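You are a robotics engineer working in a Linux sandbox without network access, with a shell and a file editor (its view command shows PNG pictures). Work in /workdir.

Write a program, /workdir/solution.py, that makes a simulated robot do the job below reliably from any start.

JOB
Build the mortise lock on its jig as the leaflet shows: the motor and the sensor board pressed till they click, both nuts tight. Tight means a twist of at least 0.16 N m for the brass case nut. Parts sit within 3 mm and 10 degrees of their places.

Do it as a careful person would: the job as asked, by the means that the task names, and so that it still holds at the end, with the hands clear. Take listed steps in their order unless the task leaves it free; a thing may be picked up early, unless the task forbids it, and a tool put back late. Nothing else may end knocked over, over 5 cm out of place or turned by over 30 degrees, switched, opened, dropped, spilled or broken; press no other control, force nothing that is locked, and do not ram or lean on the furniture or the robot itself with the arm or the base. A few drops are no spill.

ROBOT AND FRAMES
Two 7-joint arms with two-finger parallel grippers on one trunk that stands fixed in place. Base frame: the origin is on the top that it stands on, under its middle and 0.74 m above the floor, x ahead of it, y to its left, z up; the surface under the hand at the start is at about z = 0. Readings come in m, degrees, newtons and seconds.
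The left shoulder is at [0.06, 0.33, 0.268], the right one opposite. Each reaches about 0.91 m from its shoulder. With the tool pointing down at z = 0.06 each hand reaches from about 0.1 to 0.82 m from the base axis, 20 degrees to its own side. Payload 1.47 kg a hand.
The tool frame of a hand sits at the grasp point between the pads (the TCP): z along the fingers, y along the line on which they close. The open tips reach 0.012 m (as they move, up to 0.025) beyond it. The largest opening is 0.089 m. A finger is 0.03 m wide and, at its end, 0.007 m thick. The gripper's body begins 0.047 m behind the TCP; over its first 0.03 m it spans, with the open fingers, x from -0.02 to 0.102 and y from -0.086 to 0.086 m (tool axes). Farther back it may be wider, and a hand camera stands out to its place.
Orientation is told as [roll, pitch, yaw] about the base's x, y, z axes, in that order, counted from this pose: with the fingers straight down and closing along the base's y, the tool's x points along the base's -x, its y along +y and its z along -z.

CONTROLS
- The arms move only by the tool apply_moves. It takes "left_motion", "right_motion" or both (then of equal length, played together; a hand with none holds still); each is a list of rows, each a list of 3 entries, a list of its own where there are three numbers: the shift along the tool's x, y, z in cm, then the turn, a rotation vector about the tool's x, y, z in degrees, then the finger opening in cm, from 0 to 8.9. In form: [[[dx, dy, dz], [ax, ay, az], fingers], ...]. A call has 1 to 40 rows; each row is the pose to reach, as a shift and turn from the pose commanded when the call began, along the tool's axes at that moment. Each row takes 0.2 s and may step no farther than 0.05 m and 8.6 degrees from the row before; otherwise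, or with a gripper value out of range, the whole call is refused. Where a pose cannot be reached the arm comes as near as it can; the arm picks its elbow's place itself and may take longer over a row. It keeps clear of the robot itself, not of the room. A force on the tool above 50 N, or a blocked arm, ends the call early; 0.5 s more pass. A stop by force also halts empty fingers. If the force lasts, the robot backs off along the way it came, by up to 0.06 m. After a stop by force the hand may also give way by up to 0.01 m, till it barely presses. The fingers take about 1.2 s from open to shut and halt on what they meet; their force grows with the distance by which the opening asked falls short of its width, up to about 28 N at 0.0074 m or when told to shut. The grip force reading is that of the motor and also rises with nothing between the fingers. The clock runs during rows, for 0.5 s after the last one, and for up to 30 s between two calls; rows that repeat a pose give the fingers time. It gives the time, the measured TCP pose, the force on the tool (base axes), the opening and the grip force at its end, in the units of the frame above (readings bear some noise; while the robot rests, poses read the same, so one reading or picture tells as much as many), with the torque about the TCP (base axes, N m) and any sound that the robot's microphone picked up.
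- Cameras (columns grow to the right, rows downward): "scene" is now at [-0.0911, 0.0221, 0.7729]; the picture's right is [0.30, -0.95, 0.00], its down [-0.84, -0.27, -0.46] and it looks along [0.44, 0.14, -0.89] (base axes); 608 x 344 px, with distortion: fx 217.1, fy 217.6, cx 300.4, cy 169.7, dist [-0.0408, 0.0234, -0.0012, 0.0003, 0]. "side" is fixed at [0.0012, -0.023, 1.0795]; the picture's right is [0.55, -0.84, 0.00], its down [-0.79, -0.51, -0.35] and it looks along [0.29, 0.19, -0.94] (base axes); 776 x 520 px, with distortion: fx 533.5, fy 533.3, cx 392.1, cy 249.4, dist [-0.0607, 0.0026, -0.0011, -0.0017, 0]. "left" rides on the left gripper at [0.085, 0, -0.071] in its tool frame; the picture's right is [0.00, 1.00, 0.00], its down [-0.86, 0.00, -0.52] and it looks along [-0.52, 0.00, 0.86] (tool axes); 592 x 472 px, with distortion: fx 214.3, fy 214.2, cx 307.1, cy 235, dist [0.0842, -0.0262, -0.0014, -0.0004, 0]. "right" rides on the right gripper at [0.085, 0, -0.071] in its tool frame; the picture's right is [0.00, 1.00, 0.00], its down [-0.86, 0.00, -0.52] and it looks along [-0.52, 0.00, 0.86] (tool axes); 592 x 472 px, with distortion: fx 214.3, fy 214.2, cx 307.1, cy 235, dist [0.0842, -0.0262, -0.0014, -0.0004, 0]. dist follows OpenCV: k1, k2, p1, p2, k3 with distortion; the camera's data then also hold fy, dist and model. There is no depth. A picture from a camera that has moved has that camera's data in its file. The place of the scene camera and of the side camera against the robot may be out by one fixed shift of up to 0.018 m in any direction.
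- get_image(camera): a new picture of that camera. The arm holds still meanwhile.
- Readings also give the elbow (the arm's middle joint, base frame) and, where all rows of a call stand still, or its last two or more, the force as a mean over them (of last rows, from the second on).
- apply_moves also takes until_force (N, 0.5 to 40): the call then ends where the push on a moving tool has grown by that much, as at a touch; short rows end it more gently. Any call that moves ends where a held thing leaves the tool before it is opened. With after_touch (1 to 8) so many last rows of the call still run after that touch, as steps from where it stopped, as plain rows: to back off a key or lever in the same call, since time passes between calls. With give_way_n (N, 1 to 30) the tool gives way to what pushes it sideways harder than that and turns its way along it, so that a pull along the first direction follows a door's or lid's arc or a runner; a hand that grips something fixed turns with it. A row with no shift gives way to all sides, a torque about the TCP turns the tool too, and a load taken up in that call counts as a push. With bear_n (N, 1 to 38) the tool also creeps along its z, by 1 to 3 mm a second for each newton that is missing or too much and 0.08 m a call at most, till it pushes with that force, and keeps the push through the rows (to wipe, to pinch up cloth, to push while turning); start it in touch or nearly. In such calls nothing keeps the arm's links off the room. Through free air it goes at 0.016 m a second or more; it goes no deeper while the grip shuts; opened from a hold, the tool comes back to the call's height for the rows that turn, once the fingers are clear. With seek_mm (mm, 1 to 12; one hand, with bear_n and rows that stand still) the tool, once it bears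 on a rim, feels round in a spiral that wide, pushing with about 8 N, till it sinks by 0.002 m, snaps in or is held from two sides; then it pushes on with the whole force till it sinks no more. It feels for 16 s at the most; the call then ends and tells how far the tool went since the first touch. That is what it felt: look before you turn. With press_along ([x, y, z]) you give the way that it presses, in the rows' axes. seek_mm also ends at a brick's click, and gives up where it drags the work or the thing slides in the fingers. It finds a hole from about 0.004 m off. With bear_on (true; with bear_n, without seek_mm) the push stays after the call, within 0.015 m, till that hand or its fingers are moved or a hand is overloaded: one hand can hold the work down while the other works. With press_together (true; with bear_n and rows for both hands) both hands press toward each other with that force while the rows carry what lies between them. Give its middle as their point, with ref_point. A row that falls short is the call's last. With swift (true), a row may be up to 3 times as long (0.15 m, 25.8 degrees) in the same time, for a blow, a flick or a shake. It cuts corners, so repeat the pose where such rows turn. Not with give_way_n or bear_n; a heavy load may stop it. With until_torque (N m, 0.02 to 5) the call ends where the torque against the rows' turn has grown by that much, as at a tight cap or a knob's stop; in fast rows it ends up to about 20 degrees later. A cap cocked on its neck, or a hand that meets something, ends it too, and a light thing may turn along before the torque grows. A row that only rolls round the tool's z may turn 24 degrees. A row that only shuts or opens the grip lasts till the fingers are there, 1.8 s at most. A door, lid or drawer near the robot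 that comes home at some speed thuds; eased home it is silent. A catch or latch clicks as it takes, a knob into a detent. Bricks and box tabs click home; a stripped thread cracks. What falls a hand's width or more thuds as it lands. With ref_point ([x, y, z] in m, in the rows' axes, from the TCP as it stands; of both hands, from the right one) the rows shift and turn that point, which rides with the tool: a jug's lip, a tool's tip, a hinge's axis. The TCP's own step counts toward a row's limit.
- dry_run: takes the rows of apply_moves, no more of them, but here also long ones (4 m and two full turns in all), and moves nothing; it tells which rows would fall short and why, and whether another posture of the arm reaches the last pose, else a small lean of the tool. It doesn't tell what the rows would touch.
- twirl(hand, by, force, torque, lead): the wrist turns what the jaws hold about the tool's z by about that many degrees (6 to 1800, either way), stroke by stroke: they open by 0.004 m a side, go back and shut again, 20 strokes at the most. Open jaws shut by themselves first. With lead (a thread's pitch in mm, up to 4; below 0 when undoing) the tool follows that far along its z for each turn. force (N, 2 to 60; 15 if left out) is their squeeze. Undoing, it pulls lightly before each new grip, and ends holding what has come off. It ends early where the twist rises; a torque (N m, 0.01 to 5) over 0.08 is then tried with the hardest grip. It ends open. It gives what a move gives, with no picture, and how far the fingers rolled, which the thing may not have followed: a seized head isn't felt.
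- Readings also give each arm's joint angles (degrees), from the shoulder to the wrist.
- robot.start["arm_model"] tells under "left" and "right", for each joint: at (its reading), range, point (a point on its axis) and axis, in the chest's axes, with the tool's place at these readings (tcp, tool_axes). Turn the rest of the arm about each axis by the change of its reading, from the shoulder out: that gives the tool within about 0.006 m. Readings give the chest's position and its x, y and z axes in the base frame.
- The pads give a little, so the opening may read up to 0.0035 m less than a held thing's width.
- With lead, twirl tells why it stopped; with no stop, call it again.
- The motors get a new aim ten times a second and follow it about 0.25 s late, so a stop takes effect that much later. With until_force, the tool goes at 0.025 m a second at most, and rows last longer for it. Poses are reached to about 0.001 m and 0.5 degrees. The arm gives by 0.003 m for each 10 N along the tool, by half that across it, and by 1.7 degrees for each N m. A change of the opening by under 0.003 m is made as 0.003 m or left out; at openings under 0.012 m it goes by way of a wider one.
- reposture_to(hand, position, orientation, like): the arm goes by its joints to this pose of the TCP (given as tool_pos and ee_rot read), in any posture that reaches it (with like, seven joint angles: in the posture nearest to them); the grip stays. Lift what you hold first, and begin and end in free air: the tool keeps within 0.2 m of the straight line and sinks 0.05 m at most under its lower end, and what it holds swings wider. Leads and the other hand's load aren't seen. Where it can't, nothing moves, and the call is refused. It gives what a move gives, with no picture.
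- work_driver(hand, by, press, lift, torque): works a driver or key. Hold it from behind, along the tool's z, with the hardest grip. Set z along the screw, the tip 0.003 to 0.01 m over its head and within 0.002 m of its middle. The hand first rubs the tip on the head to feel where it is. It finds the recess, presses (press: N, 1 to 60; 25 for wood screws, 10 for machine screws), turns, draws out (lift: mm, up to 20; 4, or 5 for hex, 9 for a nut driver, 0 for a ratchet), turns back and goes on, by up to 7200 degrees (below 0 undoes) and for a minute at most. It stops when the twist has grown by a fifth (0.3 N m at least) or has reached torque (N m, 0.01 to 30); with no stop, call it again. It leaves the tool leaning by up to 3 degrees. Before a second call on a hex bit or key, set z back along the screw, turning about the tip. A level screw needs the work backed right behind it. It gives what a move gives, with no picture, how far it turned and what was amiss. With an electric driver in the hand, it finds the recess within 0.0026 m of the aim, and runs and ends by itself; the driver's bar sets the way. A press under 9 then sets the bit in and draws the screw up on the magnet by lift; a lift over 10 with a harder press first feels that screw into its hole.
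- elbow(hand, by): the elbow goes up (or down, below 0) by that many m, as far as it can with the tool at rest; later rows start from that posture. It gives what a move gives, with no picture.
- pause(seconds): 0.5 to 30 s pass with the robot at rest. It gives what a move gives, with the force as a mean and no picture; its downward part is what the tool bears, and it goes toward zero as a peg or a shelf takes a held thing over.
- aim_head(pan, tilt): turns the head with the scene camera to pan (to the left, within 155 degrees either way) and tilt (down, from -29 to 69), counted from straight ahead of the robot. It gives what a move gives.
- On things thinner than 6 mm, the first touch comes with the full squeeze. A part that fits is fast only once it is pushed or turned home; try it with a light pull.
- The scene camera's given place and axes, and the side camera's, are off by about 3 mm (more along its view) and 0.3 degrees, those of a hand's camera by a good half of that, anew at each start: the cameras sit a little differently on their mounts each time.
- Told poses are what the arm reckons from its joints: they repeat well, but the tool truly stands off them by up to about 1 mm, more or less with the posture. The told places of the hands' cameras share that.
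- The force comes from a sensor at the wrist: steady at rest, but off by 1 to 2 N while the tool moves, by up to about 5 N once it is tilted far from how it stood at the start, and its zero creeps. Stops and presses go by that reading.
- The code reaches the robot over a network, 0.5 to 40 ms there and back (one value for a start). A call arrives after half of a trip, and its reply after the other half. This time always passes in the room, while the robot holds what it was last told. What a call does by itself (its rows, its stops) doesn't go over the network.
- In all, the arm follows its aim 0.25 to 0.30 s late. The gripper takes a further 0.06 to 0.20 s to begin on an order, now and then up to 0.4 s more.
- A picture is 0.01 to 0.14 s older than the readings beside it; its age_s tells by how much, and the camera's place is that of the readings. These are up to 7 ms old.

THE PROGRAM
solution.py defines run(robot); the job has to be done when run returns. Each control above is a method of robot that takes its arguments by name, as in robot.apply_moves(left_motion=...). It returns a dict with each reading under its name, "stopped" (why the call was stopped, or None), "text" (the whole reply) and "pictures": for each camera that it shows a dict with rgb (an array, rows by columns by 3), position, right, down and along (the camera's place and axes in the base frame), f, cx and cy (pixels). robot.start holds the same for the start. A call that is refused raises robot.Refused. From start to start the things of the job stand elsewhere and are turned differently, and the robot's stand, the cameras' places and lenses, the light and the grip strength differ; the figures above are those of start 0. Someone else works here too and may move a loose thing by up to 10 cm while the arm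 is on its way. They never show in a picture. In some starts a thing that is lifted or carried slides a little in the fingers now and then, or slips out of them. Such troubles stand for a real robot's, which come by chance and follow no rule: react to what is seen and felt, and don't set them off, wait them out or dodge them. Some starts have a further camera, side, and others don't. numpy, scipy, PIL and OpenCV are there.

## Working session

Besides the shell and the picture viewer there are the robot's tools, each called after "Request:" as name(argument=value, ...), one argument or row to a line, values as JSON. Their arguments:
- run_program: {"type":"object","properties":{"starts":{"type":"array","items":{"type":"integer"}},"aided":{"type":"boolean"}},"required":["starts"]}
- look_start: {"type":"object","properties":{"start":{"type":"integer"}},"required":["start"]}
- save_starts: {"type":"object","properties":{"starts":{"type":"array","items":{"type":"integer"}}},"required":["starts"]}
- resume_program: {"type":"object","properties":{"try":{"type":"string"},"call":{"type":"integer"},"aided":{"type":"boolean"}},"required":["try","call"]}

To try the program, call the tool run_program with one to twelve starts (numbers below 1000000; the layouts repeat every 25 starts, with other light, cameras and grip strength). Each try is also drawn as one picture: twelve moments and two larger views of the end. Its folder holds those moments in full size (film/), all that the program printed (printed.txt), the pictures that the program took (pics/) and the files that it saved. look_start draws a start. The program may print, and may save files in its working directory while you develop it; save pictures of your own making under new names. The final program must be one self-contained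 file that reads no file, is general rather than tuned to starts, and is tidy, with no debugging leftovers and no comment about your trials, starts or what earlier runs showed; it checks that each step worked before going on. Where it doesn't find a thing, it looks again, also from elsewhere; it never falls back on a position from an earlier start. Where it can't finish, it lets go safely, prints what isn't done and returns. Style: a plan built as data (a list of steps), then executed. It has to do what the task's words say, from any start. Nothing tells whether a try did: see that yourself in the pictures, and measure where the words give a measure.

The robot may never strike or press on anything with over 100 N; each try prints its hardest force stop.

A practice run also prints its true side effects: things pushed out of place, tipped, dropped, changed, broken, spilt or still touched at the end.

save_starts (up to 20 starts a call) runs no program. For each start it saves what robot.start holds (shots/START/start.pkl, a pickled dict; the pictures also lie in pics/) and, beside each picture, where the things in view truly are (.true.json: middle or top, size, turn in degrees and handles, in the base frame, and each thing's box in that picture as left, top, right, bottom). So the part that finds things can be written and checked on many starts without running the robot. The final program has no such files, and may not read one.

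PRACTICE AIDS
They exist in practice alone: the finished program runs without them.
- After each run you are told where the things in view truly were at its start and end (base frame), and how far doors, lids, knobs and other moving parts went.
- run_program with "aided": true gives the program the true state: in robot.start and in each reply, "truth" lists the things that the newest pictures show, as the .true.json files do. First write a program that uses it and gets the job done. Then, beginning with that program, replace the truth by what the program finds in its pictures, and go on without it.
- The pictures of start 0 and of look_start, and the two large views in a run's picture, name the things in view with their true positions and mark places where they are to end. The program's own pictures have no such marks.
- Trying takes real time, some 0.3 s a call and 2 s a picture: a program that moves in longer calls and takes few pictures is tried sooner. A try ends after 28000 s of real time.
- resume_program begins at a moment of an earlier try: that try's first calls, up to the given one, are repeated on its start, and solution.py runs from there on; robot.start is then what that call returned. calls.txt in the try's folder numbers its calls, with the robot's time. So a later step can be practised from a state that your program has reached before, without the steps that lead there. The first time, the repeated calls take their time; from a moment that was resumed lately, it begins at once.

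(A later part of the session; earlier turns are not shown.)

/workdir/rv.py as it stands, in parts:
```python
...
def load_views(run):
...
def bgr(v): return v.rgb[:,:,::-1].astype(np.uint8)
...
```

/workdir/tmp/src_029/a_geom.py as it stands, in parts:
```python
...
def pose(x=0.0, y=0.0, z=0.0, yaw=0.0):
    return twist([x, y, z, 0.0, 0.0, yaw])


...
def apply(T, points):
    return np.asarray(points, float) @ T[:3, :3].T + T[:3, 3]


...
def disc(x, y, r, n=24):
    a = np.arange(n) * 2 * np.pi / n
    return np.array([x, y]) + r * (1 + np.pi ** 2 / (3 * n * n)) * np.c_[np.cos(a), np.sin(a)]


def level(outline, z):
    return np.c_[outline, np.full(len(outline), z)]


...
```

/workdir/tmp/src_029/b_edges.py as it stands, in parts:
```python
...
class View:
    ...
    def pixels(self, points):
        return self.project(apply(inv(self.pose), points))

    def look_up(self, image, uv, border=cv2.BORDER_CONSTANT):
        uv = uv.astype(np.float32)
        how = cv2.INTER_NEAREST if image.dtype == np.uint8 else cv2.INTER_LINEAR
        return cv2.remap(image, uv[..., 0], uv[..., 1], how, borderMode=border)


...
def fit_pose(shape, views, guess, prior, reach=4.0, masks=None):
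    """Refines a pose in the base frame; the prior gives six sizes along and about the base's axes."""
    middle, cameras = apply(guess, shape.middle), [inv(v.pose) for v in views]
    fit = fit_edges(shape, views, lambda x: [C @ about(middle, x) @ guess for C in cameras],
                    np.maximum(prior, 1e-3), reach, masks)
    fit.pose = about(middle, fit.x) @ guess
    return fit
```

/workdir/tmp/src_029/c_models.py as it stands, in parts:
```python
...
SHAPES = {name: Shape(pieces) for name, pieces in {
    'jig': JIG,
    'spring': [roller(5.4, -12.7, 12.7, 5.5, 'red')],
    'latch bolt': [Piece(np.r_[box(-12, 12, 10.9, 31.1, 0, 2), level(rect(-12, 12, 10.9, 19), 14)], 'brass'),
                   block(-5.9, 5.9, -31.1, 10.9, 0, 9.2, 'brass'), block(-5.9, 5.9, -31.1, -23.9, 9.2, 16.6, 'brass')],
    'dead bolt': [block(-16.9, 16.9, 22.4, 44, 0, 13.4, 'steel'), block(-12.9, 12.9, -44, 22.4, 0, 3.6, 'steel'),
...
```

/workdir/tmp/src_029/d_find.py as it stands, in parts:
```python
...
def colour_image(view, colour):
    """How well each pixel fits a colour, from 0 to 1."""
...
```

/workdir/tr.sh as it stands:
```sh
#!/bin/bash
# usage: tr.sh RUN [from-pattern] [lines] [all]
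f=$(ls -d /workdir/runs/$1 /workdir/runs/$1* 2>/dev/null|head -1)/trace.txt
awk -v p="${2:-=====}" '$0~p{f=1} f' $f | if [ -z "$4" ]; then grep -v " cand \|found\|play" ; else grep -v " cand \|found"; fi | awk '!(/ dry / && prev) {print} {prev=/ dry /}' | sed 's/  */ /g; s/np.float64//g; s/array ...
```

```bash
cd /workdir; W=200 ./tr.sh 029_start5 "===== 16" 12 all; grep "found bar\|found tray" runs/029_start*/trace.txt runs/028_start*/trace.txt | sed 's/  */ /g; s/np.float64//g; s/array//g'; grep "see bar" runs/02[2-9]_start*/trace.txt | sed 's/  */ /g' | cut -c1-170 | awk '!s[$1]++' ; cat rv.py; cat py.sh
```

```text
[884 1265s] ===== 16 bar 0 cpu 108
[885 1265s] way left cost 1.83 open 18.0 [443.25 583.02 80.77 100.8 0. ] [302.44 205.41 87.77 89.9 0. ]
[886 1266s] play left 2 [312. 186.9 88.3 45. 0.32] miss [-0.02 -0.09 -0.18 0. ] F [ 0.4 0.2 -0.5] w 49.7
[890 1272s] play left 17 [432.3 646.5 110.7 100.7 0.14] miss [ 0.59 -1.14 0.07 0.1 ] F [ 0.4 0.6 -0.8] w 17.7
[893 1273s] play left 3 [444.3 582.3 110.7 100.7 0.1] miss [ 0.9 -0.9 0.07 0.1 ] F [ 0.3 0.3 -0.6] w 17.7
[894 1273s] see bar m 0.64 c 0.30 [443.23 583.72 8. 0. 6.32] d [-0. -0. -0. -0. 0. -0.] err [-0.77 -1.28 -0. 93.32 0. ]
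[894 1273s] ===== 16 bar 1 cpu 109
[897 1276s] play left 4 [443.6 583.1 102.1 123.4 0.14] miss [ 0.12 -0.34 -0.1 0.03] F [ 0.2 0.7 -0.9] w 87.9
[900 1280s] play left 13 [ 444. 582.4 102.4 -146.7 0.2] miss [ 0.29 0.93 -0.4 0.13] F [ 0.7 0.6 -0.6] w 87.9
[904 1284s] play left 13 [443.8 582.6 102.1 -56.6 0.2] miss [-0.65 0.23 -0.1 0.03] F [ 0.5 0.5 -0.7] w 87.9
[906 1285s] examined bar [443.25 583.02 40. ] worth 0.10 m 0.62 s 0.55 c 0.80 sh 0.96 su 0.27 [443.21 583.46 6.59 0.34 -85.78] err [-0.63 -1.44 -1.41 1.22 0. ] TRUE [(([444., 585., 40.]), 0)] next [0.
[908 1295s] play left 11 [ 145.3 565.2 219.7 -109.8 0.22] miss [ 0.19 -0.29 0.3 -0.2 ] F [ 0.3 0.6 -0.4] w 87.9
runs/029_start29/trace.txt:[63 56s] found tray (0.182, 0.56, ([415.86, 461.26, -0. , 0. , 89.89]))
runs/029_start29/trace.txt:[90 96s] found tray (0.152, 0.56, ([415.5 , 461.09, -0. , 0. , 89.75]))
runs/029_start29/trace.txt:[90 96s] found bar (0.095, 0.5, ([431.71, 587.25, 8. , 0. , 20.73]))
runs/029_start3/trace.txt:[63 56s] found tray (0.128, 0.51, ([418.24, 481.64, -0. , 0. , 87.15]))
runs/029_start3/trace.txt:[90 93s] found tray (0.151, 0.55, ([418.4 , 478.39, -0. , 0. , 87.18]))
runs/029_start3/trace.txt:[90 93s] found bar (0.099, 0.52, ([442.33, 598.1 , 8. , 0. , 94.35]))
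runs/029_start32/trace.txt:[63 56s] found tray (0.096, 0.45, ([390.79, 459.89, -0. , 0. , 92.66]))
runs/029_start32/trace.txt:[90 96s] found tray (0.123, 0.53, ([391.3 , 461.32, -0. , 0. , 92.76]))
runs/029_start32/trace.txt:[90 96s] found bar (0.13, 0.6, ([403.81, 581.77, 8. , 0. , 102.35]))
runs/029_start34/trace.txt:[63 56s] found tray (0.101, 0.43, ([415.22, 461.45, -0. , 0. , 90.03]))
runs/029_start34/trace.txt:[90 94s] found tray (0.116, 0.45, ([414.85, 461.46, -0. , 0. , 90.31]))
runs/029_start34/trace.txt:[90 94s] found bar (0.084, 0.45, ([430.94, 586.37, 8. , 0. , 19.09]))
runs/029_start5/trace.txt:[63 56s] found tray (0.16, 0.58, ([431.05, 463.89, -0. , 0. , 92.86]))
runs/029_start5/trace.txt:[90 93s] found tray (0.182, 0.65, ([430.86, 463.34, -0. , 0. , 92.77]))
runs/029_start5/trace.txt:[90 93s] found bar (0.139, 0.62, ([443.25, 583.02, 8. , 0. , 10.8 ]))
runs/029_start9/trace.txt:[63 58s] found tray (0.132, 0.51, ([416.69, 461.02, -0. , 0. , 89.81]))
runs/029_start9/trace.txt:[90 99s] found tray (0.167, 0.54, ([415.82, 459.62, -0. , 0. , 89.9 ]))
runs/029_start9/trace.txt:[90 99s] found bar (0.106, 0.61, ([433.84, 579.26, 8. , 0. , 93.93]))
runs/028_start1/trace.txt:[63 57s] found tray (0.106, 0.44, ([394.25, 478.67, -0. , 0. , 79.41]))
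runs/028_start1/trace.txt:[90 95s] found tray (0.115, 0.46, ([392.22, 478.23, -0. , 0. , 79.52]))
runs/028_start1/trace.txt:[90 95s] found bar (0.116, 0.48, ([430.23, 597.33, 8. , 0. , -10.35]))
runs/028_start10/trace.txt:[63 55s] found tray (0.051, 0.34, ([401.32, 446.9 , -0. , 0. , 90.84]))
runs/028_start10/trace.txt:[90 94s] found tray (0.15, 0.57, ([398.35, 443.82, -0. , 0. , 90.61]))
runs/028_start10/trace.txt:[90 94s] found bar (0.077, 0.58, ([413.73, 564.04, 8. , 0. , 103.21]))
runs/028_start29/trace.txt:[63 57s] found tray (0.149, 0.54, ([415.91, 461.02, -0. , 0. , 89.91]))
runs/028_start29/trace.txt:[90 95s] found tray (0.184, 0.57, ([415.58, 461.11, -0. , 0. , 89.97]))
runs/028_start29/trace.txt:[90 95s] found bar (0.1, 0.64, ([433.51, 579.91, 8. , 0. , 94.46]))
runs/028_start31/trace.txt:[63 59s] found tray (0.101, 0.46, ([415.36, 460.07, -0. , 0. , 90.19]))
runs/028_start31/trace.txt:[90 98s] found tray (0.125, 0.47, ([416.1 , 461.02, -0. , 0. , 90.06]))
runs/028_start31/trace.txt:[90 98s] found bar (0.104, 0.64, ([433.91, 578.98, 8. , 0. , 3.94]))
runs/028_start32/trace.txt:[63 57s] found tray (0.102, 0.45, ([390.76, 459.69, -0. , 0. , 92.71]))
runs/028_start32/trace.txt:[90 97s] found tray (0.118, 0.51, ([391.3 , 460.73, -0. , 0. , 92.65]))
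runs/028_start32/trace.txt:[90 97s] found bar (0.123, 0.59, ([403.61, 581.59, 8. , 0. , 98.37]))
runs/028_start33/trace.txt:[63 56s] found tray (0.217, 0.64, ([408.71, 464.86, -0. , 0. , 89.82]))
runs/028_start33/trace.txt:[90 96s] found tray (0.164, 0.55, ([407.89, 463.87, -0. , 0. , 89.81]))
runs/028_start33/trace.txt:[90 96s] found bar (0.087, 0.48, ([423.88, 589.21, 8. , 0. , 21.8 ]))
runs/022_start3/trace.txt:[776 1109s] see bar m 0.58 c 0.71 [442.21 598.84 8. 0. 91.78] d [-0.01 -0. -0. -0. 0. -0. ] err [ 0.21 0.84 -0. -175.22 0. ]
runs/022_start3/trace.txt:[784 1112s] see bar m 0.56 c 0.65 [442.13 598.51 8. 0. 90.04] d [ 0. -0.26 -0. -0. 0. 3.55] err [ 0.13 0.51 -0. -176.96 0. ]
runs/022_start5/trace.txt:[723 1066s] see bar m 0.67 c 0.65 [443.46 583.84 8. 0. 93.78] d [ 0. 0.03 -0. 0. -0. -0.5 ] err [ -0.54 -1.16 -0. -179.22 0. ]
runs/023_start2/trace.txt:[2041 2756s] see bar m 0.65 c 0.73 [432.9 579.84 8. 0. 94.01] d [ 0. -0. -0. 0. -0. 0.05] err [ -0.1 -0.16 -0. -175.99 0. ]
runs/023_start2/trace.txt:[2091 2824s] see bar m 0.75 c 0.07 [437.11 311.99 6.2 93.24 105.2 ] d [-0.33 -0.33 0.54 -3.6 2.79 0.63] err [ -0.03 -0.72 0.39 -179.8 90. ]
runs/023_start6/trace.txt:[826 1137s] see bar m 0.74 c 0.76 [432.85 579.65 8. 0. 91.88] d [-0. -0. -0. -0. -0. -0.01] err [ -0.15 -0.35 -0. -178.12 0. ]
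runs/023_start8/trace.txt:[1591 2236s] see bar m 0.73 c 0.62 [425.95 581.47 8. 0. 93.73] d [ 0. 0. -0. 0. -0. -0.01] err [ -0.05 -0.53 -0. -176.27 0. ]
runs/025_start11/trace.txt:[771 1161s] see bar m 0.71 c 0.56 [447.89 561.01 8. 0. 88.65] d [ 0. 0. -0. 0. -0. -0.01] err [ 0.89 -0.99 -0. -178.35 0. ]
runs/025_start25/trace.txt:[812 1199s] see bar m 0.67 c 0.69 [379.48 585.57 8. 0. 99.05] d [-0.01 -0. -0. -0. -0. 0.06] err [ 0.48 -0.43 -0. 179.05 0. ]
runs/025_start27/trace.txt:[727 1107s] see bar m 0.76 c 0.58 [433.07 579.75 8. 0. 90.8 ] d [ 0. 0. -0. 0. -0. 0.03] err [ 0.07 -0.25 -0. -179.2 0. ]
runs/025_start27/trace.txt:[831 1265s] see bar m 0.85 c 0.72 [177.36 108.7 -0. 0. 90.34] d [ 0. 0. -0. 0. 0. -0.04] err [ -0.64 -0.3 -0. -89.66 180. ]
runs/025_start27/trace.txt:[954 1447s] see bar m 0.75 c 0.47 [ 177.12 28.6 -0. 0. -121.63] d [ 0.09 -0.05 -0. 0. -0. -1.64] err [ 0.12 -0.4 -0. -91.63 0. ]
runs/025_start30/trace.txt:[787 1142s] see bar m 0.72 c 0.72 [441.88 586.19 8. 0. 90.68] d [ 1.5 -0.01 -0. -0. -0. 0.01] err [ -1.12 1.19 -0. 177.68 0. ]
runs/025_start30/trace.txt:[853 1242s] see bar m 0.78 c 0.77 [331.19 409.96 -0. 0. 59.84] d [ 0. 0. -0. 0. 0. -0.02] err [-0.81 0.96 -0. 89.84 0. ]
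runs/028_start1/trace.txt:[787 1181s] see bar m 0.64 c 0.73 [432.47 591.39 8. 0. -10.02] d [ 0. -0. -0. -0. 0. 0.01] err [-0.53 -0.61 -0. 90.98 0. ]
runs/028_start1/trace.txt:[795 1185s] see bar m 0.70 c 0.70 [432.52 591.27 8. 0. -11.25] d [-0. -0. -0. -0. -0. 0.02] err [-0.48 -0.73 -0. 89.75 0. ]
runs/028_start10/trace.txt:[692 1021s] see bar m 0.62 c 0.84 [414.09 564.07 8. 0. 93.63] d [-0. -0. -0. 0. -0. 0.] err [ 0.09 0.07 -0. -177.37 0. ]
runs/028_start31/trace.txt:[1004 1450s] see bar m 0.68 c 0.37 [433.39 579.93 8. 0. -0.04] d [-0. 0. -0. -0. -0. 0.07] err [ 0.39 -0.07 -0. 89.96 0. ]
runs/028_start31/trace.txt:[1081 1582s] see bar m 0.80 c 0.59 [ 313.42 414.29 -0. 0. -121.78] d [-0.06 -0.09 -0. -0. -0. -1.65] err [ 0.42 0.29 -0. 88.22 0. ]
runs/028_start33/trace.txt:[746 1130s] see bar m 0.57 c 0.34 [425.93 583.27 8. 0. 3.35] d [-0. 0. -0. 0. -0. -0.05] err [-0.07 1.27 -0. 93.35 0. ]
runs/028_start33/trace.txt:[754 1133s] see bar m 0.63 c 0.30 [425.77 583.16 8. 0. 0.67] d [-0. 0. -0. -0. -0. 0.02] err [-0.23 1.16 -0. 90.67 0. ]
runs/029_start29/trace.txt:[793 1151s] see bar m 0.61 c 0.46 [433.47 580.46 8. 0. 2.53] d [ 0. 0. -0. 0. -0. 0.03] err [ 0.47 0.46 -0. 92.53 0. ]
runs/029_start29/trace.txt:[801 1154s] see bar m 0.66 c 0.44 [433.29 580.25 8. 0. 2.26] d [ 0. -0. -0. -0. -0. -0.01] err [ 0.29 0.25 -0. 92.26 0. ]
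runs/029_start3/trace.txt:[777 1118s] see bar m 0.66 c 0.69 [441.88 598.66 8. 0. 90.77] d [-0. 0. -0. -0. 0. -0.01] err [ -0.12 0.66 -0. -176.23 0. ]
runs/029_start32/trace.txt:[814 1164s] see bar m 0.72 c 0.81 [403.24 582.79 8. 0. 96.41] d [ 0. 0. -0. 0. -0. 0.01] err [ 0.24 0.79 -0. -176.59 0. ]
runs/029_start34/trace.txt:[103 138s] see bar m 0.54 c 0.98 [365.69 713.21 8. 0. 27.41] d [ 0.02 0. -0. -0. 0. -0.31] err [-67.31 133.21 0. 117.41 0. ]
runs/029_start34/trace.txt:[111 171s] see bar NOTHING
runs/029_start5/trace.txt:[894 1273s] see bar m 0.64 c 0.30 [443.23 583.72 8. 0. 6.32] d [-0. -0. -0. -0. 0. -0.] err [-0.77 -1.28 -0. 93.32 0. ]
runs/029_start9/trace.txt:[102 142s] see bar m 0.71 c 0.68 [433.28 579.09 8. 0. 90.44] d [-0. -0.03 -0. 0. -0. 0.56] err [ 0.28 -0.91 -0. -179.56 0. ]
runs/029_start9/trace.txt:[771 1181s] see bar m 0.70 c 0.65 [432.77 578.39 8.1 0. 179.61] d [-0. -0. -0. -0. -0. 0.] err [ -0.23 -0.61 0.1 -91.39 0. ]
from dev import *
import json,os
class A: pass
def load_views(run):
    d=glob.glob(f'/workdir/runs/{run}*')[0];meta=pickle.load(open(d+'/views.pkl','rb'))
    fs=[f for f in sorted(glob.glob(d+'/pics/*.png'),key=lambda f:int(os.path.basename(f).split('_')[0])) if not os.path.basename(f).startswith('000') and ('left' in f or 'right' in f)]
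    V=[None]
    pos=[1000*np.array(json.load(open(f[:-4]+'.json'))['position']) for f in fs];k=0;pairs=[]
    for m in meta:
        while k<len(fs) and norm(pos[k]-m['told'][:3,3])>0.2: k+=1
        if k<len(fs): pairs.append((m,fs[k]));k+=1
    for m,f in pairs:
        j=json.load(open(f[:-4]+'.json'));j['rgb']=cv2.imread(f)[:,:,::-1];v=View(j);v.told=m['told'];v.focal=m['focal'];v.centre=m['centre'];v.dist=m['dist']
        v.m=m;v.file=f;v.index=m['index'];v.tool=m['tool'];v.pose=v.told@m['mount'];v.arm=A();v.arm.held=None;v.arm.side=m['side']
        v.free[int(v.centre[1]+0.73*v.focal[1]):]=0
        for fg in finger_poses(m['span'] if m['held'] else m['opening']): cover_up(v,v.free,FINGER_PIECES,v.tool@fg,5 if np.allclose(m['mount'],np.eye(4)) else 1)
        V.append(v)
    return V
def bgr(v): return v.rgb[:,:,::-1].astype(np.uint8)
class FakeRobot:
    def __init__(s): s.start=pickle.load(open('/workdir/shots/0/start.pkl','rb'))
def load_job(path):
    st=pickle.load(open(path,'rb'));job=Job(FakeRobot())
    job.__dict__.update({k:v for k,v in st['job'].items() if k!='robot'})
    job.fixed=[Thing(d['name'],pose=d['pose'],tall=d['tall']) for d in st['fixed']]
    order=[]
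    for d in st['things']:
        t=next(t for t in job.things if t.name==d['name'] and t not in order);order.append(t);t.__dict__.update({k:d[k] for k in ('pose','foot','last')})
    for arm,d in zip(job.arms,st['arms']): arm.__dict__.update({k:v for k,v in d.items() if k!='robot'})
    job.fitted={order[i]:T for i,T in st['fitted'].items()};job.working=None if st['working'] is None else job.arms[st['working']]
    return job,PLAN[st['index']]
def gaps(job,tool,opening,apart=()):
    sk=hand_skin(opening);P=apply(tool,sk[:,:3]);out=[]
    for t in job.known(*apart):
        g=t.clearance(P)-sk[:,3]
        if g.min()<6: out.append((t.name,round(float(g.min()),1),sk[g.argmin(),:3].round(0).tolist()))
    return out
#!/bin/bash
cd /workdir && PYTHONPATH=$PYTHONPATH:/workdir exec python "$@"
```

```bash
cd /workdir; cat > tmp/bar1.py <<'E'
from rv import *
ims=[]
for run,name in (('029_start5','bar'),('029_start34','spring'),('028_start33','bar'),('029_start29','bar')):
    V=load_views(run)
    vs=[v for v in V[1:] if v.m['step']==name][:4]
    print(run,[v.index for v in vs])
    row=[bgr(v)[60:400,130:480] for v in vs]
    while len(row)<4: row.append(row[0]*0)
    ims.append(np.hstack(row))
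cv2.imwrite('tmp/bar1.jpg',np.vstack(ims))
E
./py.sh tmp/bar1.py
```

```text
029_start5 [169, 170, 171, 172]
029_start34 [24, 25, 26, 27]
028_start33 [142, 143, 144, 145]
029_start29 [152, 153, 154, 155]
```

View /workdir/tmp/bar1.jpg

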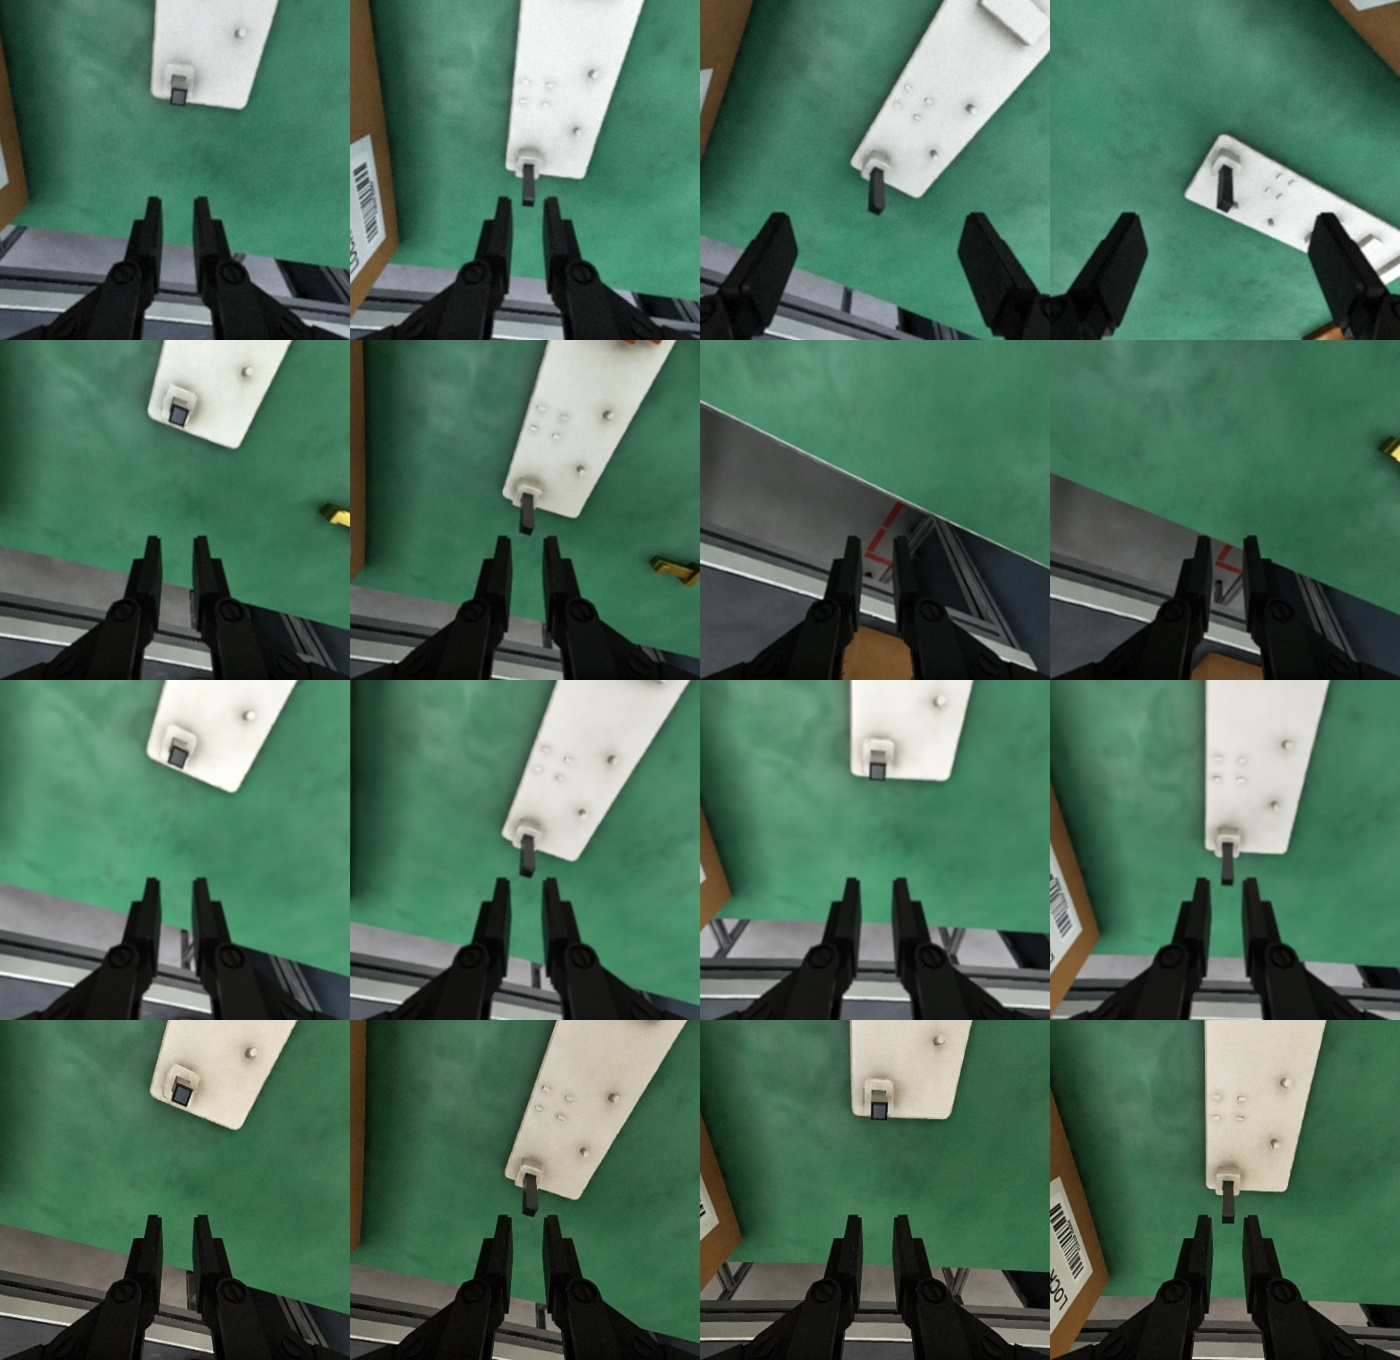

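```bash
cd /workdir; grep -n "cand bar\|found bar\|see bar" runs/029_start34/trace.txt | head -30 | cut -c1-150; cat > tmp/bar2.py <<'E'
from rv import *
import sys
for run in sorted(glob.glob('runs/02[2-9]_start*')):
    run=os.path.basename(run)
    try: V=load_views(run)
    except Exception as e: continue
    vs=[v for v in V[1:] if v.m['step']=='bar'][:2]
    out=[]
    for v in vs:
        t=[t for t in v.m['truth'] if t['name']=='square handle bar']
        if not t or t[0]['tilt']>5: continue
        T=pose(*(1000*np.array(t[0]['centre'])-[0,0,32]),t[0]['yaw'])
        T=fit_pose(SHAPES['bar'],[v],T,[2,2,0,0,0,1],4).pose
        colour_image(v,'black');M=v.colours['measures'].astype(np.float32)
        P=level(disc(0,0,1.5,8),64.)
        uv=v.pixels(apply(T,P))[None]
        out.append(np.array([v.look_up(m,uv).mean() for m in M]).round(2))
    print(run,*out)
E
./py.sh tmp/bar2.py
```

```text
69:[90 94s]    cand bar [0.55 0.45 0.74] [430.94 586.31 108.27]
70:[90 94s]    cand bar [0.55 0.18 0.  ] [398.65 337.05 -80.89]
71:[90 94s]    cand bar [0.55 0.45 0.77] [430.94 586.37  19.09]
72:[90 94s]    cand bar [0.46 0.45 0.76] [431.21 586.13  14.34]
73:[90 94s]    cand bar [0.38 0.39 0.49] [433.92 578.71   9.57]
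74:[90 94s]    cand bar [0.35 0.36 0.4 ] [438.16 572.38  55.98]
116:[90 94s] found bar (0.084, 0.45, array([430.94, 586.37,   8.  ,   0.  ,  19.09]))
123:[103 138s]    cand bar [0.5  0.41 0.52] [432.67 586.13  14.67]
124:[103 138s]    cand bar [0.42 0.45 0.65] [433.03 580.07  34.3 ]
125:[103 138s]    cand bar [0.42 0.53 0.61] [434.04 579.71   3.58]
126:[103 138s]    cand bar [0.31 0.54 0.91] [365.67 713.21  27.72]
127:[103 138s]    cand bar [0.3  0.32 0.48] [437.3  569.11  15.39]
128:[103 138s]    cand bar [0.3  0.43 0.39] [369.75 700.99  -0.86]
129:[103 138s]    cand bar [0.26 0.18 0.33] [439.13 567.38  51.49]
130:[103 138s] see bar m 0.54 c 0.98 [365.69 713.21   8.     0.    27.41] d [ 0.02  0.   -0.   -0.    0.   -0.31] err [-67.31 133.21   0.   117.41   0
135:[111 171s]    cand bar [0.5  0.04 0.01] [367.25 712.16  15.46]
136:[111 171s] see bar NOTHING
141:[123 213s]    cand bar [0.32 0.13 0.35] [468.38 779.9   40.33]
142:[123 213s]    cand bar [0.3  0.12 0.35] [470.51 778.48  -1.69]
143:[123 213s]    cand bar [0.28 0.54 0.32] [433.95 580.15  84.24]
144:[123 213s]    cand bar [0.27 0.15 0.25] [448.95 793.54  46.06]
145:[123 213s]    cand bar [0.26 0.59 0.34] [434.67 579.62   3.63]
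146:[123 213s]    cand bar [0.26 0.04 0.06] [169.22 734.04  -4.34]
151:[134 232s]    cand bar [0.57 0.11 0.41] [356.83 804.93  34.28]
152:[134 232s]    cand bar [0.54 0.11 0.37] [356.88 804.15 -10.48]
153:[134 232s]    cand bar [0.37 0.18 0.66] [285.27 792.5   -6.84]
154:[134 232s]    cand bar [0.35 0.1  0.59] [288.32 808.47  -1.82]
155:[134 232s]    cand bar [0.35 0.21 0.56] [281.89 795.44  32.73]
156:[134 232s]    cand bar [0.35 0.09 0.62] [288.16 807.73  47.14]
022_start1
022_start3 [ 0.55  0.36 -0.91] [ 0.56  0.31 -0.44]
022_start5 [ 0.53  0.3  -0.88] [ 0.57  0.29 -0.52]
022_start9
023_start0
023_start2 [ 0.58  0.28 -1.03] [ 0.59  0.25 -0.61]
023_start4
023_start6 [ 0.57  0.29 -1.06] [ 0.6   0.28 -0.6 ]
023_start7
023_start8 [ 0.53  0.27 -0.82] [ 0.56  0.27 -0.46]
025_start1
025_start10
025_start11 [ 0.54  0.4  -1.04] [ 0.54  0.37 -0.43]
025_start25 [ 0.53  0.32 -1.05] [ 0.44  0.25 -0.45]
025_start27 [ 0.53  0.33 -0.91] [ 0.56  0.33 -0.43]
025_start30 [ 0.57  0.3  -0.99] [ 0.57  0.29 -0.55]
028_start1 [ 0.5   0.4  -0.88] [ 0.5   0.37 -0.58]
028_start10 [ 0.56  0.27 -0.97] [ 0.58  0.26 -0.69]
028_start29
028_start31 [ 0.5   0.41 -0.08] [ 0.45  0.29 -1.68]
028_start32
028_start33 [ 0.54  0.3  -0.36] [ 0.45  0.29 -1.71]
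029_start29 [ 0.49  0.4  -0.38] [ 0.5   0.27 -1.69]
029_start3 [ 0.54  0.36 -0.91] [ 0.57  0.32 -0.4 ]
029_start32 [ 0.53  0.36 -0.98] [ 0.55  0.36 -0.75]
029_start34
029_start5 [ 0.54  0.28 -0.31] [ 0.12  0.12 -1.04]
029_start9 [ 0.55  0.27 -0.5 ] [ 0.5   0.27 -1.46]
```

```bash
cd /workdir; cat src/a_geom.py src/b_edges.py
```

```text
import contextlib
import functools
import itertools
from dataclasses import dataclass, field

import cv2
import numpy as np
from scipy import ndimage
from scipy.spatial import ConvexHull, KDTree
from scipy.spatial.distance import cdist
from scipy.spatial.transform import Rotation


# ---------------------------------------------------------------- poses (mm, degrees)

def pose(x=0.0, y=0.0, z=0.0, yaw=0.0):
    return twist([x, y, z, 0.0, 0.0, yaw])


def twist(v):
    """The pose with shift v[:3] and rotation vector v[3:]."""
    T = np.eye(4)
    T[:3, :3] = cv2.Rodrigues(np.radians(np.array(v[3:6], float)))[0]
    T[:3, 3] = v[:3]
    return T


def about(point, v):
    """A twist whose rotation turns about a point."""
    return pose(*point) @ twist(v) @ pose(*-point)


def untwist(T):
    return np.r_[T[:3, 3], Rotation.from_matrix(T[:3, :3]).as_rotvec(degrees=True)]


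def inv(T):
    I = np.eye(4)
    I[:3, :3] = T[:3, :3].T
    I[:3, 3] = -T[:3, :3].T @ T[:3, 3]
    return I


def apply(T, points):
    return np.asarray(points, float) @ T[:3, :3].T + T[:3, 3]


def wrap(angle, period=360.0):
    return (angle + period / 2) % period - period / 2


def yaw_of(T):
    return np.degrees(np.arctan2(T[1, 0], T[0, 0]))


def tilt_of(T):
    return np.degrees(np.arccos(np.clip(T[2, 2], -1, 1)))


def upright(T):
    return pose(*T[:3, 3], yaw_of(T))


norm = np.linalg.norm


# ---------------------------------------------------------------- shapes

def rect(x0, x1, y0, y1):
    return np.array([[x0, y0], [x1, y0], [x1, y1], [x0, y1]], float)


def rounded(x0, x1, y0, y1, r):
    corners = rect(x0 + r, x1 - r, y0 + r, y1 - r)
    arcs = np.radians(180 + 90 * np.arange(4)[:, None] + np.array([0, 22.5, 45, 67.5, 90]))
    return (corners[:, None] + r * np.stack([np.cos(arcs), np.sin(arcs)], -1)).reshape(-1, 2)


def disc(x, y, r, n=24):
    a = np.arange(n) * 2 * np.pi / n
    return np.array([x, y]) + r * (1 + np.pi ** 2 / (3 * n * n)) * np.c_[np.cos(a), np.sin(a)]


def level(outline, z):
    return np.c_[outline, np.full(len(outline), z)]


def prism(outline, z0, z1):
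    return np.r_[level(outline, z0), level(outline, z1)]


def box(x0, x1, y0, y1, z0, z1):
    return prism(rect(x0, x1, y0, y1), z0, z1)


def slab(outline, half):
    """A solid with an outline in x and z, and a thickness in y."""
    return np.array([[x, y, z] for y in (-half, half) for x, z in outline], float)


def surface(corners, step):
    """Points all over the faces of a convex solid, each followed by its normal."""
    hull, rows = ConvexHull(corners), []
    for (a, b, c), plane in zip(corners[hull.simplices], hull.equations):
        count = int(max(norm(b - a), norm(c - b), norm(a - c)) / step) + 1
        i, j = np.tril_indices(count + 1)
        points = a + (np.outer(i, b - a) + np.outer(j, c - b)) / count
        rows.append(np.c_[points, np.tile(plane[:3], (len(points), 1))])
    return np.concatenate(rows)


def thinned(rows, step):
    """The first of the rows in each cell of a grid."""
    return rows[np.unique(np.round(rows[:, :3] / step), axis=0, return_index=True)[1]]


@dataclass
class Piece:
    """A convex solid, or a flat marking or hole (points in order, anticlockwise from above)."""
    points: np.ndarray
    colour: str = ''
    edges: str = 'all'          # which edges show: all, outline, top or none
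    shade: int = 0              # -1 darker than what surrounds it, +1 lighter, 0 either
    flat: bool = False


class Shape:
    """A rigid thing made of pieces, with the edges that a camera can see on it."""

    def __init__(self, pieces):
        self.pieces = pieces
        self.points = np.concatenate([p.points for p in pieces])
        self.low, self.high = self.points.min(0), self.points.max(0)
        self.middle = (self.low + self.high) / 2
        self.solids = [p for p in pieces if not p.flat]
        self.planes, rows, first = [], [], 0
        for piece in pieces:
            for i, j, n1, n2 in self._rim(piece) if piece.flat else self._hull(piece):
                top = min(piece.points[[i, j], 2]) > piece.points[:, 2].max() - 1e-6
                if piece.edges == 'none' or (piece.edges == 'top' and not top):
                    continue
                crease = piece.flat or (piece.edges != 'outline' and n1 @ n2 < 0.88)
                rows.append((first + i, first + j, n1, n2, crease, piece.shade, piece.points.mean(0)))
            first += len(piece.points)
        self.i, self.j, self.n1, self.n2, self.crease, self.shade, self.inside = map(np.array, zip(*rows))

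    @staticmethod
    def _rim(piece):
        n = len(piece.points)
        up = np.cross(piece.points, np.roll(piece.points, -1, 0)).sum(0)
        return [(i, (i + 1) % n, up / norm(up), up / norm(up)) for i in range(n)]

    def _hull(self, piece):
        hull = ConvexHull(piece.points)
        self.planes.append(np.unique(hull.equations.round(5), axis=0))
        normals, edges = hull.equations[:, :3], []
        for f, (corners, beside) in enumerate(zip(hull.simplices, hull.neighbors)):
            for k, g in enumerate(beside):
                if g > f and normals[f] @ normals[g] < 0.9999:
                    edges.append((*np.delete(corners, k), normals[f], normals[g]))
        return edges

    def centre(self):
        volumes = [ConvexHull(p.points).volume for p in self.solids]
        return np.average([p.points.mean(0) for p in self.solids], 0, volumes)

    def facets(self):
        """Points all over the solids' faces, with their normals and colours."""
        step = 1 + (self.high - self.low).max() / 100
        rows = thinned(np.concatenate([level(surface(p.points, step), i) for i, p in enumerate(self.solids)]), step)
        return rows[:, :3], rows[:, 3:6], np.array([p.colour for p in self.solids])[rows[:, 6].astype(int)]

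    def rests(self):
        """The poses in which it lies steadily on the table, with its centre over the origin; upright first."""
        points = np.concatenate([p.points for p in self.solids])
        planes = np.unique(ConvexHull(points).equations.round(5), axis=0)
        rests = [pose(*-self.centre[:2])]
        for plane in planes[planes[:, 2] > -0.999]:
            rest = np.eye(4)
            rest[:3, :3] = Rotation.align_vectors([[0, 0, -1]], [plane[:3]])[0].as_matrix()
            rest[:3, 3] = *-apply(rest, self.centre)[:2], -plane[3]
            lying = apply(rest, points)
            if ConvexHull(lying[lying[:, 2] < 0.05, :2]).equations[:, 2].max() < -0.5:
                rests.append(rest)
        return np.array(rests)

    def behind(self, placement, things):
        """This shape with other things as cover, which hide its edges and show none."""
        return Shape(self.pieces + [Piece(apply(inv(placement) @ T, piece.points), edges='none')
                                    for shape, T in things for piece in shape.solids])

    def hides(self, eye, points):
        """Which points lie behind one of the solids, seen from the eye."""
        rays = points - eye
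        reach = 1 - 0.15 / norm(rays, axis=1)
        hidden = np.zeros(len(points), bool)
        for planes in self.planes:
            rate = rays @ planes[:, :3].T
            rate[np.abs(rate) < 1e-9] = 1e-9
            at = -(planes[:, :3] @ eye + planes[:, 3] + 0.08) / rate
            enter = np.where(rate < 0, at, 0).max(1)
            hidden |= enter < np.minimum(np.where(rate > 0, at, 1).min(1), reach)
        return hidden

    def clearance(self, points, up):
        """About how far points lie outside the solids; upright ones are taken to reach down to the table."""
        gaps = np.full(len(points), np.inf)
        near = np.maximum(self.low - points, points - self.high).max(1) < 50
        if near.any():
            walls = [planes[planes[:, :3] @ up > (-0.1 if up[2] > 0.99 else -2)] for planes in self.planes]
            gaps[near] = np.min([(w[:, :3] @ points[near].T + w[:, 3:]).max(0) for w in walls], 0)
        return gaps


# ---------------------------------------------------------------- pictures and edge fitting

class View:
    """A picture with its lens, the camera's pose and a mask of the pixels worth using."""

    def __init__(self, picture):
        self.rgb = np.asarray(picture['rgb'])[:, :, :3].astype(np.float32)
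        self.height, self.width = self.rgb.shape[:2]
        self.focal = np.array([picture['f'], picture.get('fy', picture['f'])], float)
        self.centre = np.array([picture['cx'], picture['cy']], float)
        self.dist = np.array(picture.get('dist', np.zeros(5)), float)
        u, _, vt = np.linalg.svd(np.array([picture[k] for k in ('right', 'down', 'along')], float).T)
        self.told = np.eye(4)
        self.told[:3, :3] = u @ vt
        self.told[:3, 3] = 1000 * np.asarray(picture['position'], float)
        self.pose = self.told
        self.free = np.ones((self.height, self.width), np.uint8)
        self.colours = {}

    def project(self, points):
        """Pixels of points in the camera's frame; the lens is taken as linear far outside the picture."""
        xy = points[..., :2] / np.maximum(points[..., 2:], 5.0)
        x, y = xy[..., 0], xy[..., 1]
        k1, k2, p1, p2, k3 = self.dist
        r2 = np.minimum(x * x + y * y, 3.0)
        radial = 1 + r2 * (k1 + r2 * (k2 + r2 * k3))
        a, b = np.clip(x, -2, 2), np.clip(y, -2, 2)
        bent = np.stack([x * radial + 2 * p1 * a * b + p2 * (r2 + 2 * a * a),
                         y * radial + p1 * (r2 + 2 * b * b) + 2 * p2 * a * b], -1)
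        return bent * self.focal + self.centre

    def pixels(self, points):
        return self.project(apply(inv(self.pose), points))

    def look_up(self, image, uv, border=cv2.BORDER_CONSTANT):
        uv = uv.astype(np.float32)
        how = cv2.INTER_NEAREST if image.dtype == np.uint8 else cv2.INTER_LINEAR
        return cv2.remap(image, uv[..., 0], uv[..., 1], how, borderMode=border)


class Sites:
    """Short stretches of a shape's visible edges, each with the colour steps found across it."""
    STEP = 0.5

    def __init__(self, view, shape, to_camera, reach, free=None, spacing=5.0):
        self.view, self.shape = view, shape
        eye = inv(to_camera)[:3, 3]
        a, b = shape.points[shape.i], shape.points[shape.j]
        front1, front2 = (((eye - a) * n).sum(1) > 0 for n in (shape.n1, shape.n2))
        seen = np.flatnonzero((front1 != front2) | (shape.crease & front1))
        span = norm(view.project(apply(to_camera, a[seen])) - view.project(apply(to_camera, b[seen])), axis=1)
        count = np.clip(np.round(span / spacing), 1, 150).astype(int)
        edge = np.repeat(seen, count)
        share = np.repeat(1.0 / count, count)
        t = (np.arange(len(edge)) - np.repeat(np.cumsum(count) - count, count) + 0.5) * share
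        run = b[edge] - a[edge]
        points = a[edge] + run * t[:, None]
        uv = view.project(apply(to_camera, points))
        along = view.project(apply(to_camera, points + run * share[:, None] / 2)) - uv
        length = 2 * norm(along, axis=1)
        normal = np.c_[along[:, 1], -along[:, 0]] * 2 / np.maximum(length, 1e-6)[:, None]
        inward = view.project(apply(to_camera, points + 0.05 * (shape.inside[edge] - points))) - uv
        normal *= np.where((inward * normal).sum(1) > 0, -1, 1)[:, None]
        keep = (length > 0.3) & (length < 4 * spacing) & (apply(to_camera, points)[:, 2] > 20)
        if len(edge):
            across = uv[:, None] + normal[:, None] * np.array([-2.0, 0.0, 2.0])[:, None]
            keep &= view.look_up(view.free if free is None else free, across).all(1)
            keep[keep] = ~shape.hides(eye, points[keep])
        self.edge, self.t, self.points = edge[keep], t[keep], points[keep]
        self.uv, self.normal, self.length = uv[keep], normal[keep], length[keep]
        self.offset = self.strength = np.zeros((0, 3))
        if keep.any():
            self._measure(along[keep], reach)

    def _measure(self, along, reach):
        steps = np.arange(-reach - 1.5, reach + 1.6, self.STEP)
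        line = self.uv[:, None] + self.normal[:, None] * steps[:, None]
        profile = np.mean([self.view.look_up(self.view.rgb, line + along[:, None] * k, cv2.BORDER_REPLICATE)
                           for k in (-0.72, -0.24, 0.24, 0.72)], 0)
        slope = ndimage.gaussian_filter1d(profile, 1.0, axis=1, order=1, mode='nearest') / self.STEP
        size = norm(slope, axis=2)
        left, middle, right = size[:, :-2], size[:, 1:-1], size[:, 2:]
        shade = self.shape.shade[self.edge][:, None]
        peak = (middle > left) & (middle >= right) & (slope[:, 1:-1].sum(2) * shade <= 0)
        offset = steps[1:-1] + self.STEP * 0.5 * (right - left) / np.maximum(2 * middle - left - right, 1e-6)
        height = np.where(peak & (np.abs(offset) <= reach), middle, 0)
        best = np.argsort(-height, axis=1)[:, :3]
        height = np.take_along_axis(height, best, 1)
        self.offset = np.where(height > 0, np.take_along_axis(offset, best, 1), 0)
        faint = np.clip(3 + 0.09 * profile.mean((1, 2)), 5, 12)[:, None]
        self.strength = height ** 2 / (height ** 2 + faint ** 2) * np.sqrt(height / (height[:, :1] + 1e-6))

    def shift(self, to_camera):
        """How far each site moves across its edge when the shape stands at this pose."""
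        return ((self.view.project(apply(to_camera, self.points)) - self.uv) * self.normal).sum(1)


@dataclass
class Fit:
    x: np.ndarray = None
    match: float = 0.0          # share of the visible edge length that lies on a colour step
    length: float = 0.0         # visible edge length, pixels
    pose: np.ndarray = None
    worth: float = 0.0          # the match, weighed by how well the colours agree


def fit_edges(shape, views, to_cameras, prior, reach=4.0, masks=None, start=None):
    """Finds the x, of about the prior's size, for which to_cameras(x) lays the edges onto the pictures."""
    prior = np.asarray(prior, float)
    x = np.zeros(len(prior)) if start is None else np.array(start, float)
    masks = masks or [None] * len(views)
    for width in ([reach] if reach > 3 else []) + [3.0, 2.0]:
        base, at = x.copy(), to_cameras(x)
        sites = [Sites(v, shape, T, width, m) for v, T, m in zip(views, at, masks)]
        length = np.concatenate([s.length for s in sites])
        if length.sum() < 10:
            return Fit(x)
        offset = np.concatenate([s.offset for s in sites])
        strength = np.concatenate([s.strength for s in sites])
        J = np.stack([np.concatenate([s.shift(T) for s, T in zip(sites, to_cameras(x + d))]) / 0.02
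                      for d in 0.02 * np.eye(len(x))], 1)
        for sigma in np.geomspace(width / 2, 0.55, 8):
            miss = offset - (J @ (x - base))[:, None]
            like = strength * np.exp(-0.5 * (miss / sigma) ** 2)
            share = like / (like.sum(1, keepdims=True) + 0.25)
            weight = length / 5.0 / sigma ** 2
            H = (J.T * weight * share.sum(1)) @ J + np.diag(prior ** -2)
            x = x + np.linalg.solve(H, J.T @ (weight * (share * miss).sum(1)) - x / prior ** 2)
    miss = offset - (J @ (x - base))[:, None]
    match = (strength * np.exp(-0.5 * (miss / 0.7) ** 2)).max(1) @ length / length.sum()
    return Fit(x, match, length.sum())


def fit_pose(shape, views, guess, prior, reach=4.0, masks=None):
    """Refines a pose in the base frame; the prior gives six sizes along and about the base's axes."""
    middle, cameras = apply(guess, shape.middle), [inv(v.pose) for v in views]
    fit = fit_edges(shape, views, lambda x: [C @ about(middle, x) @ guess for C in cameras],
                    np.maximum(prior, 1e-3), reach, masks)
    fit.pose = about(middle, fit.x) @ guess
    return fit
```

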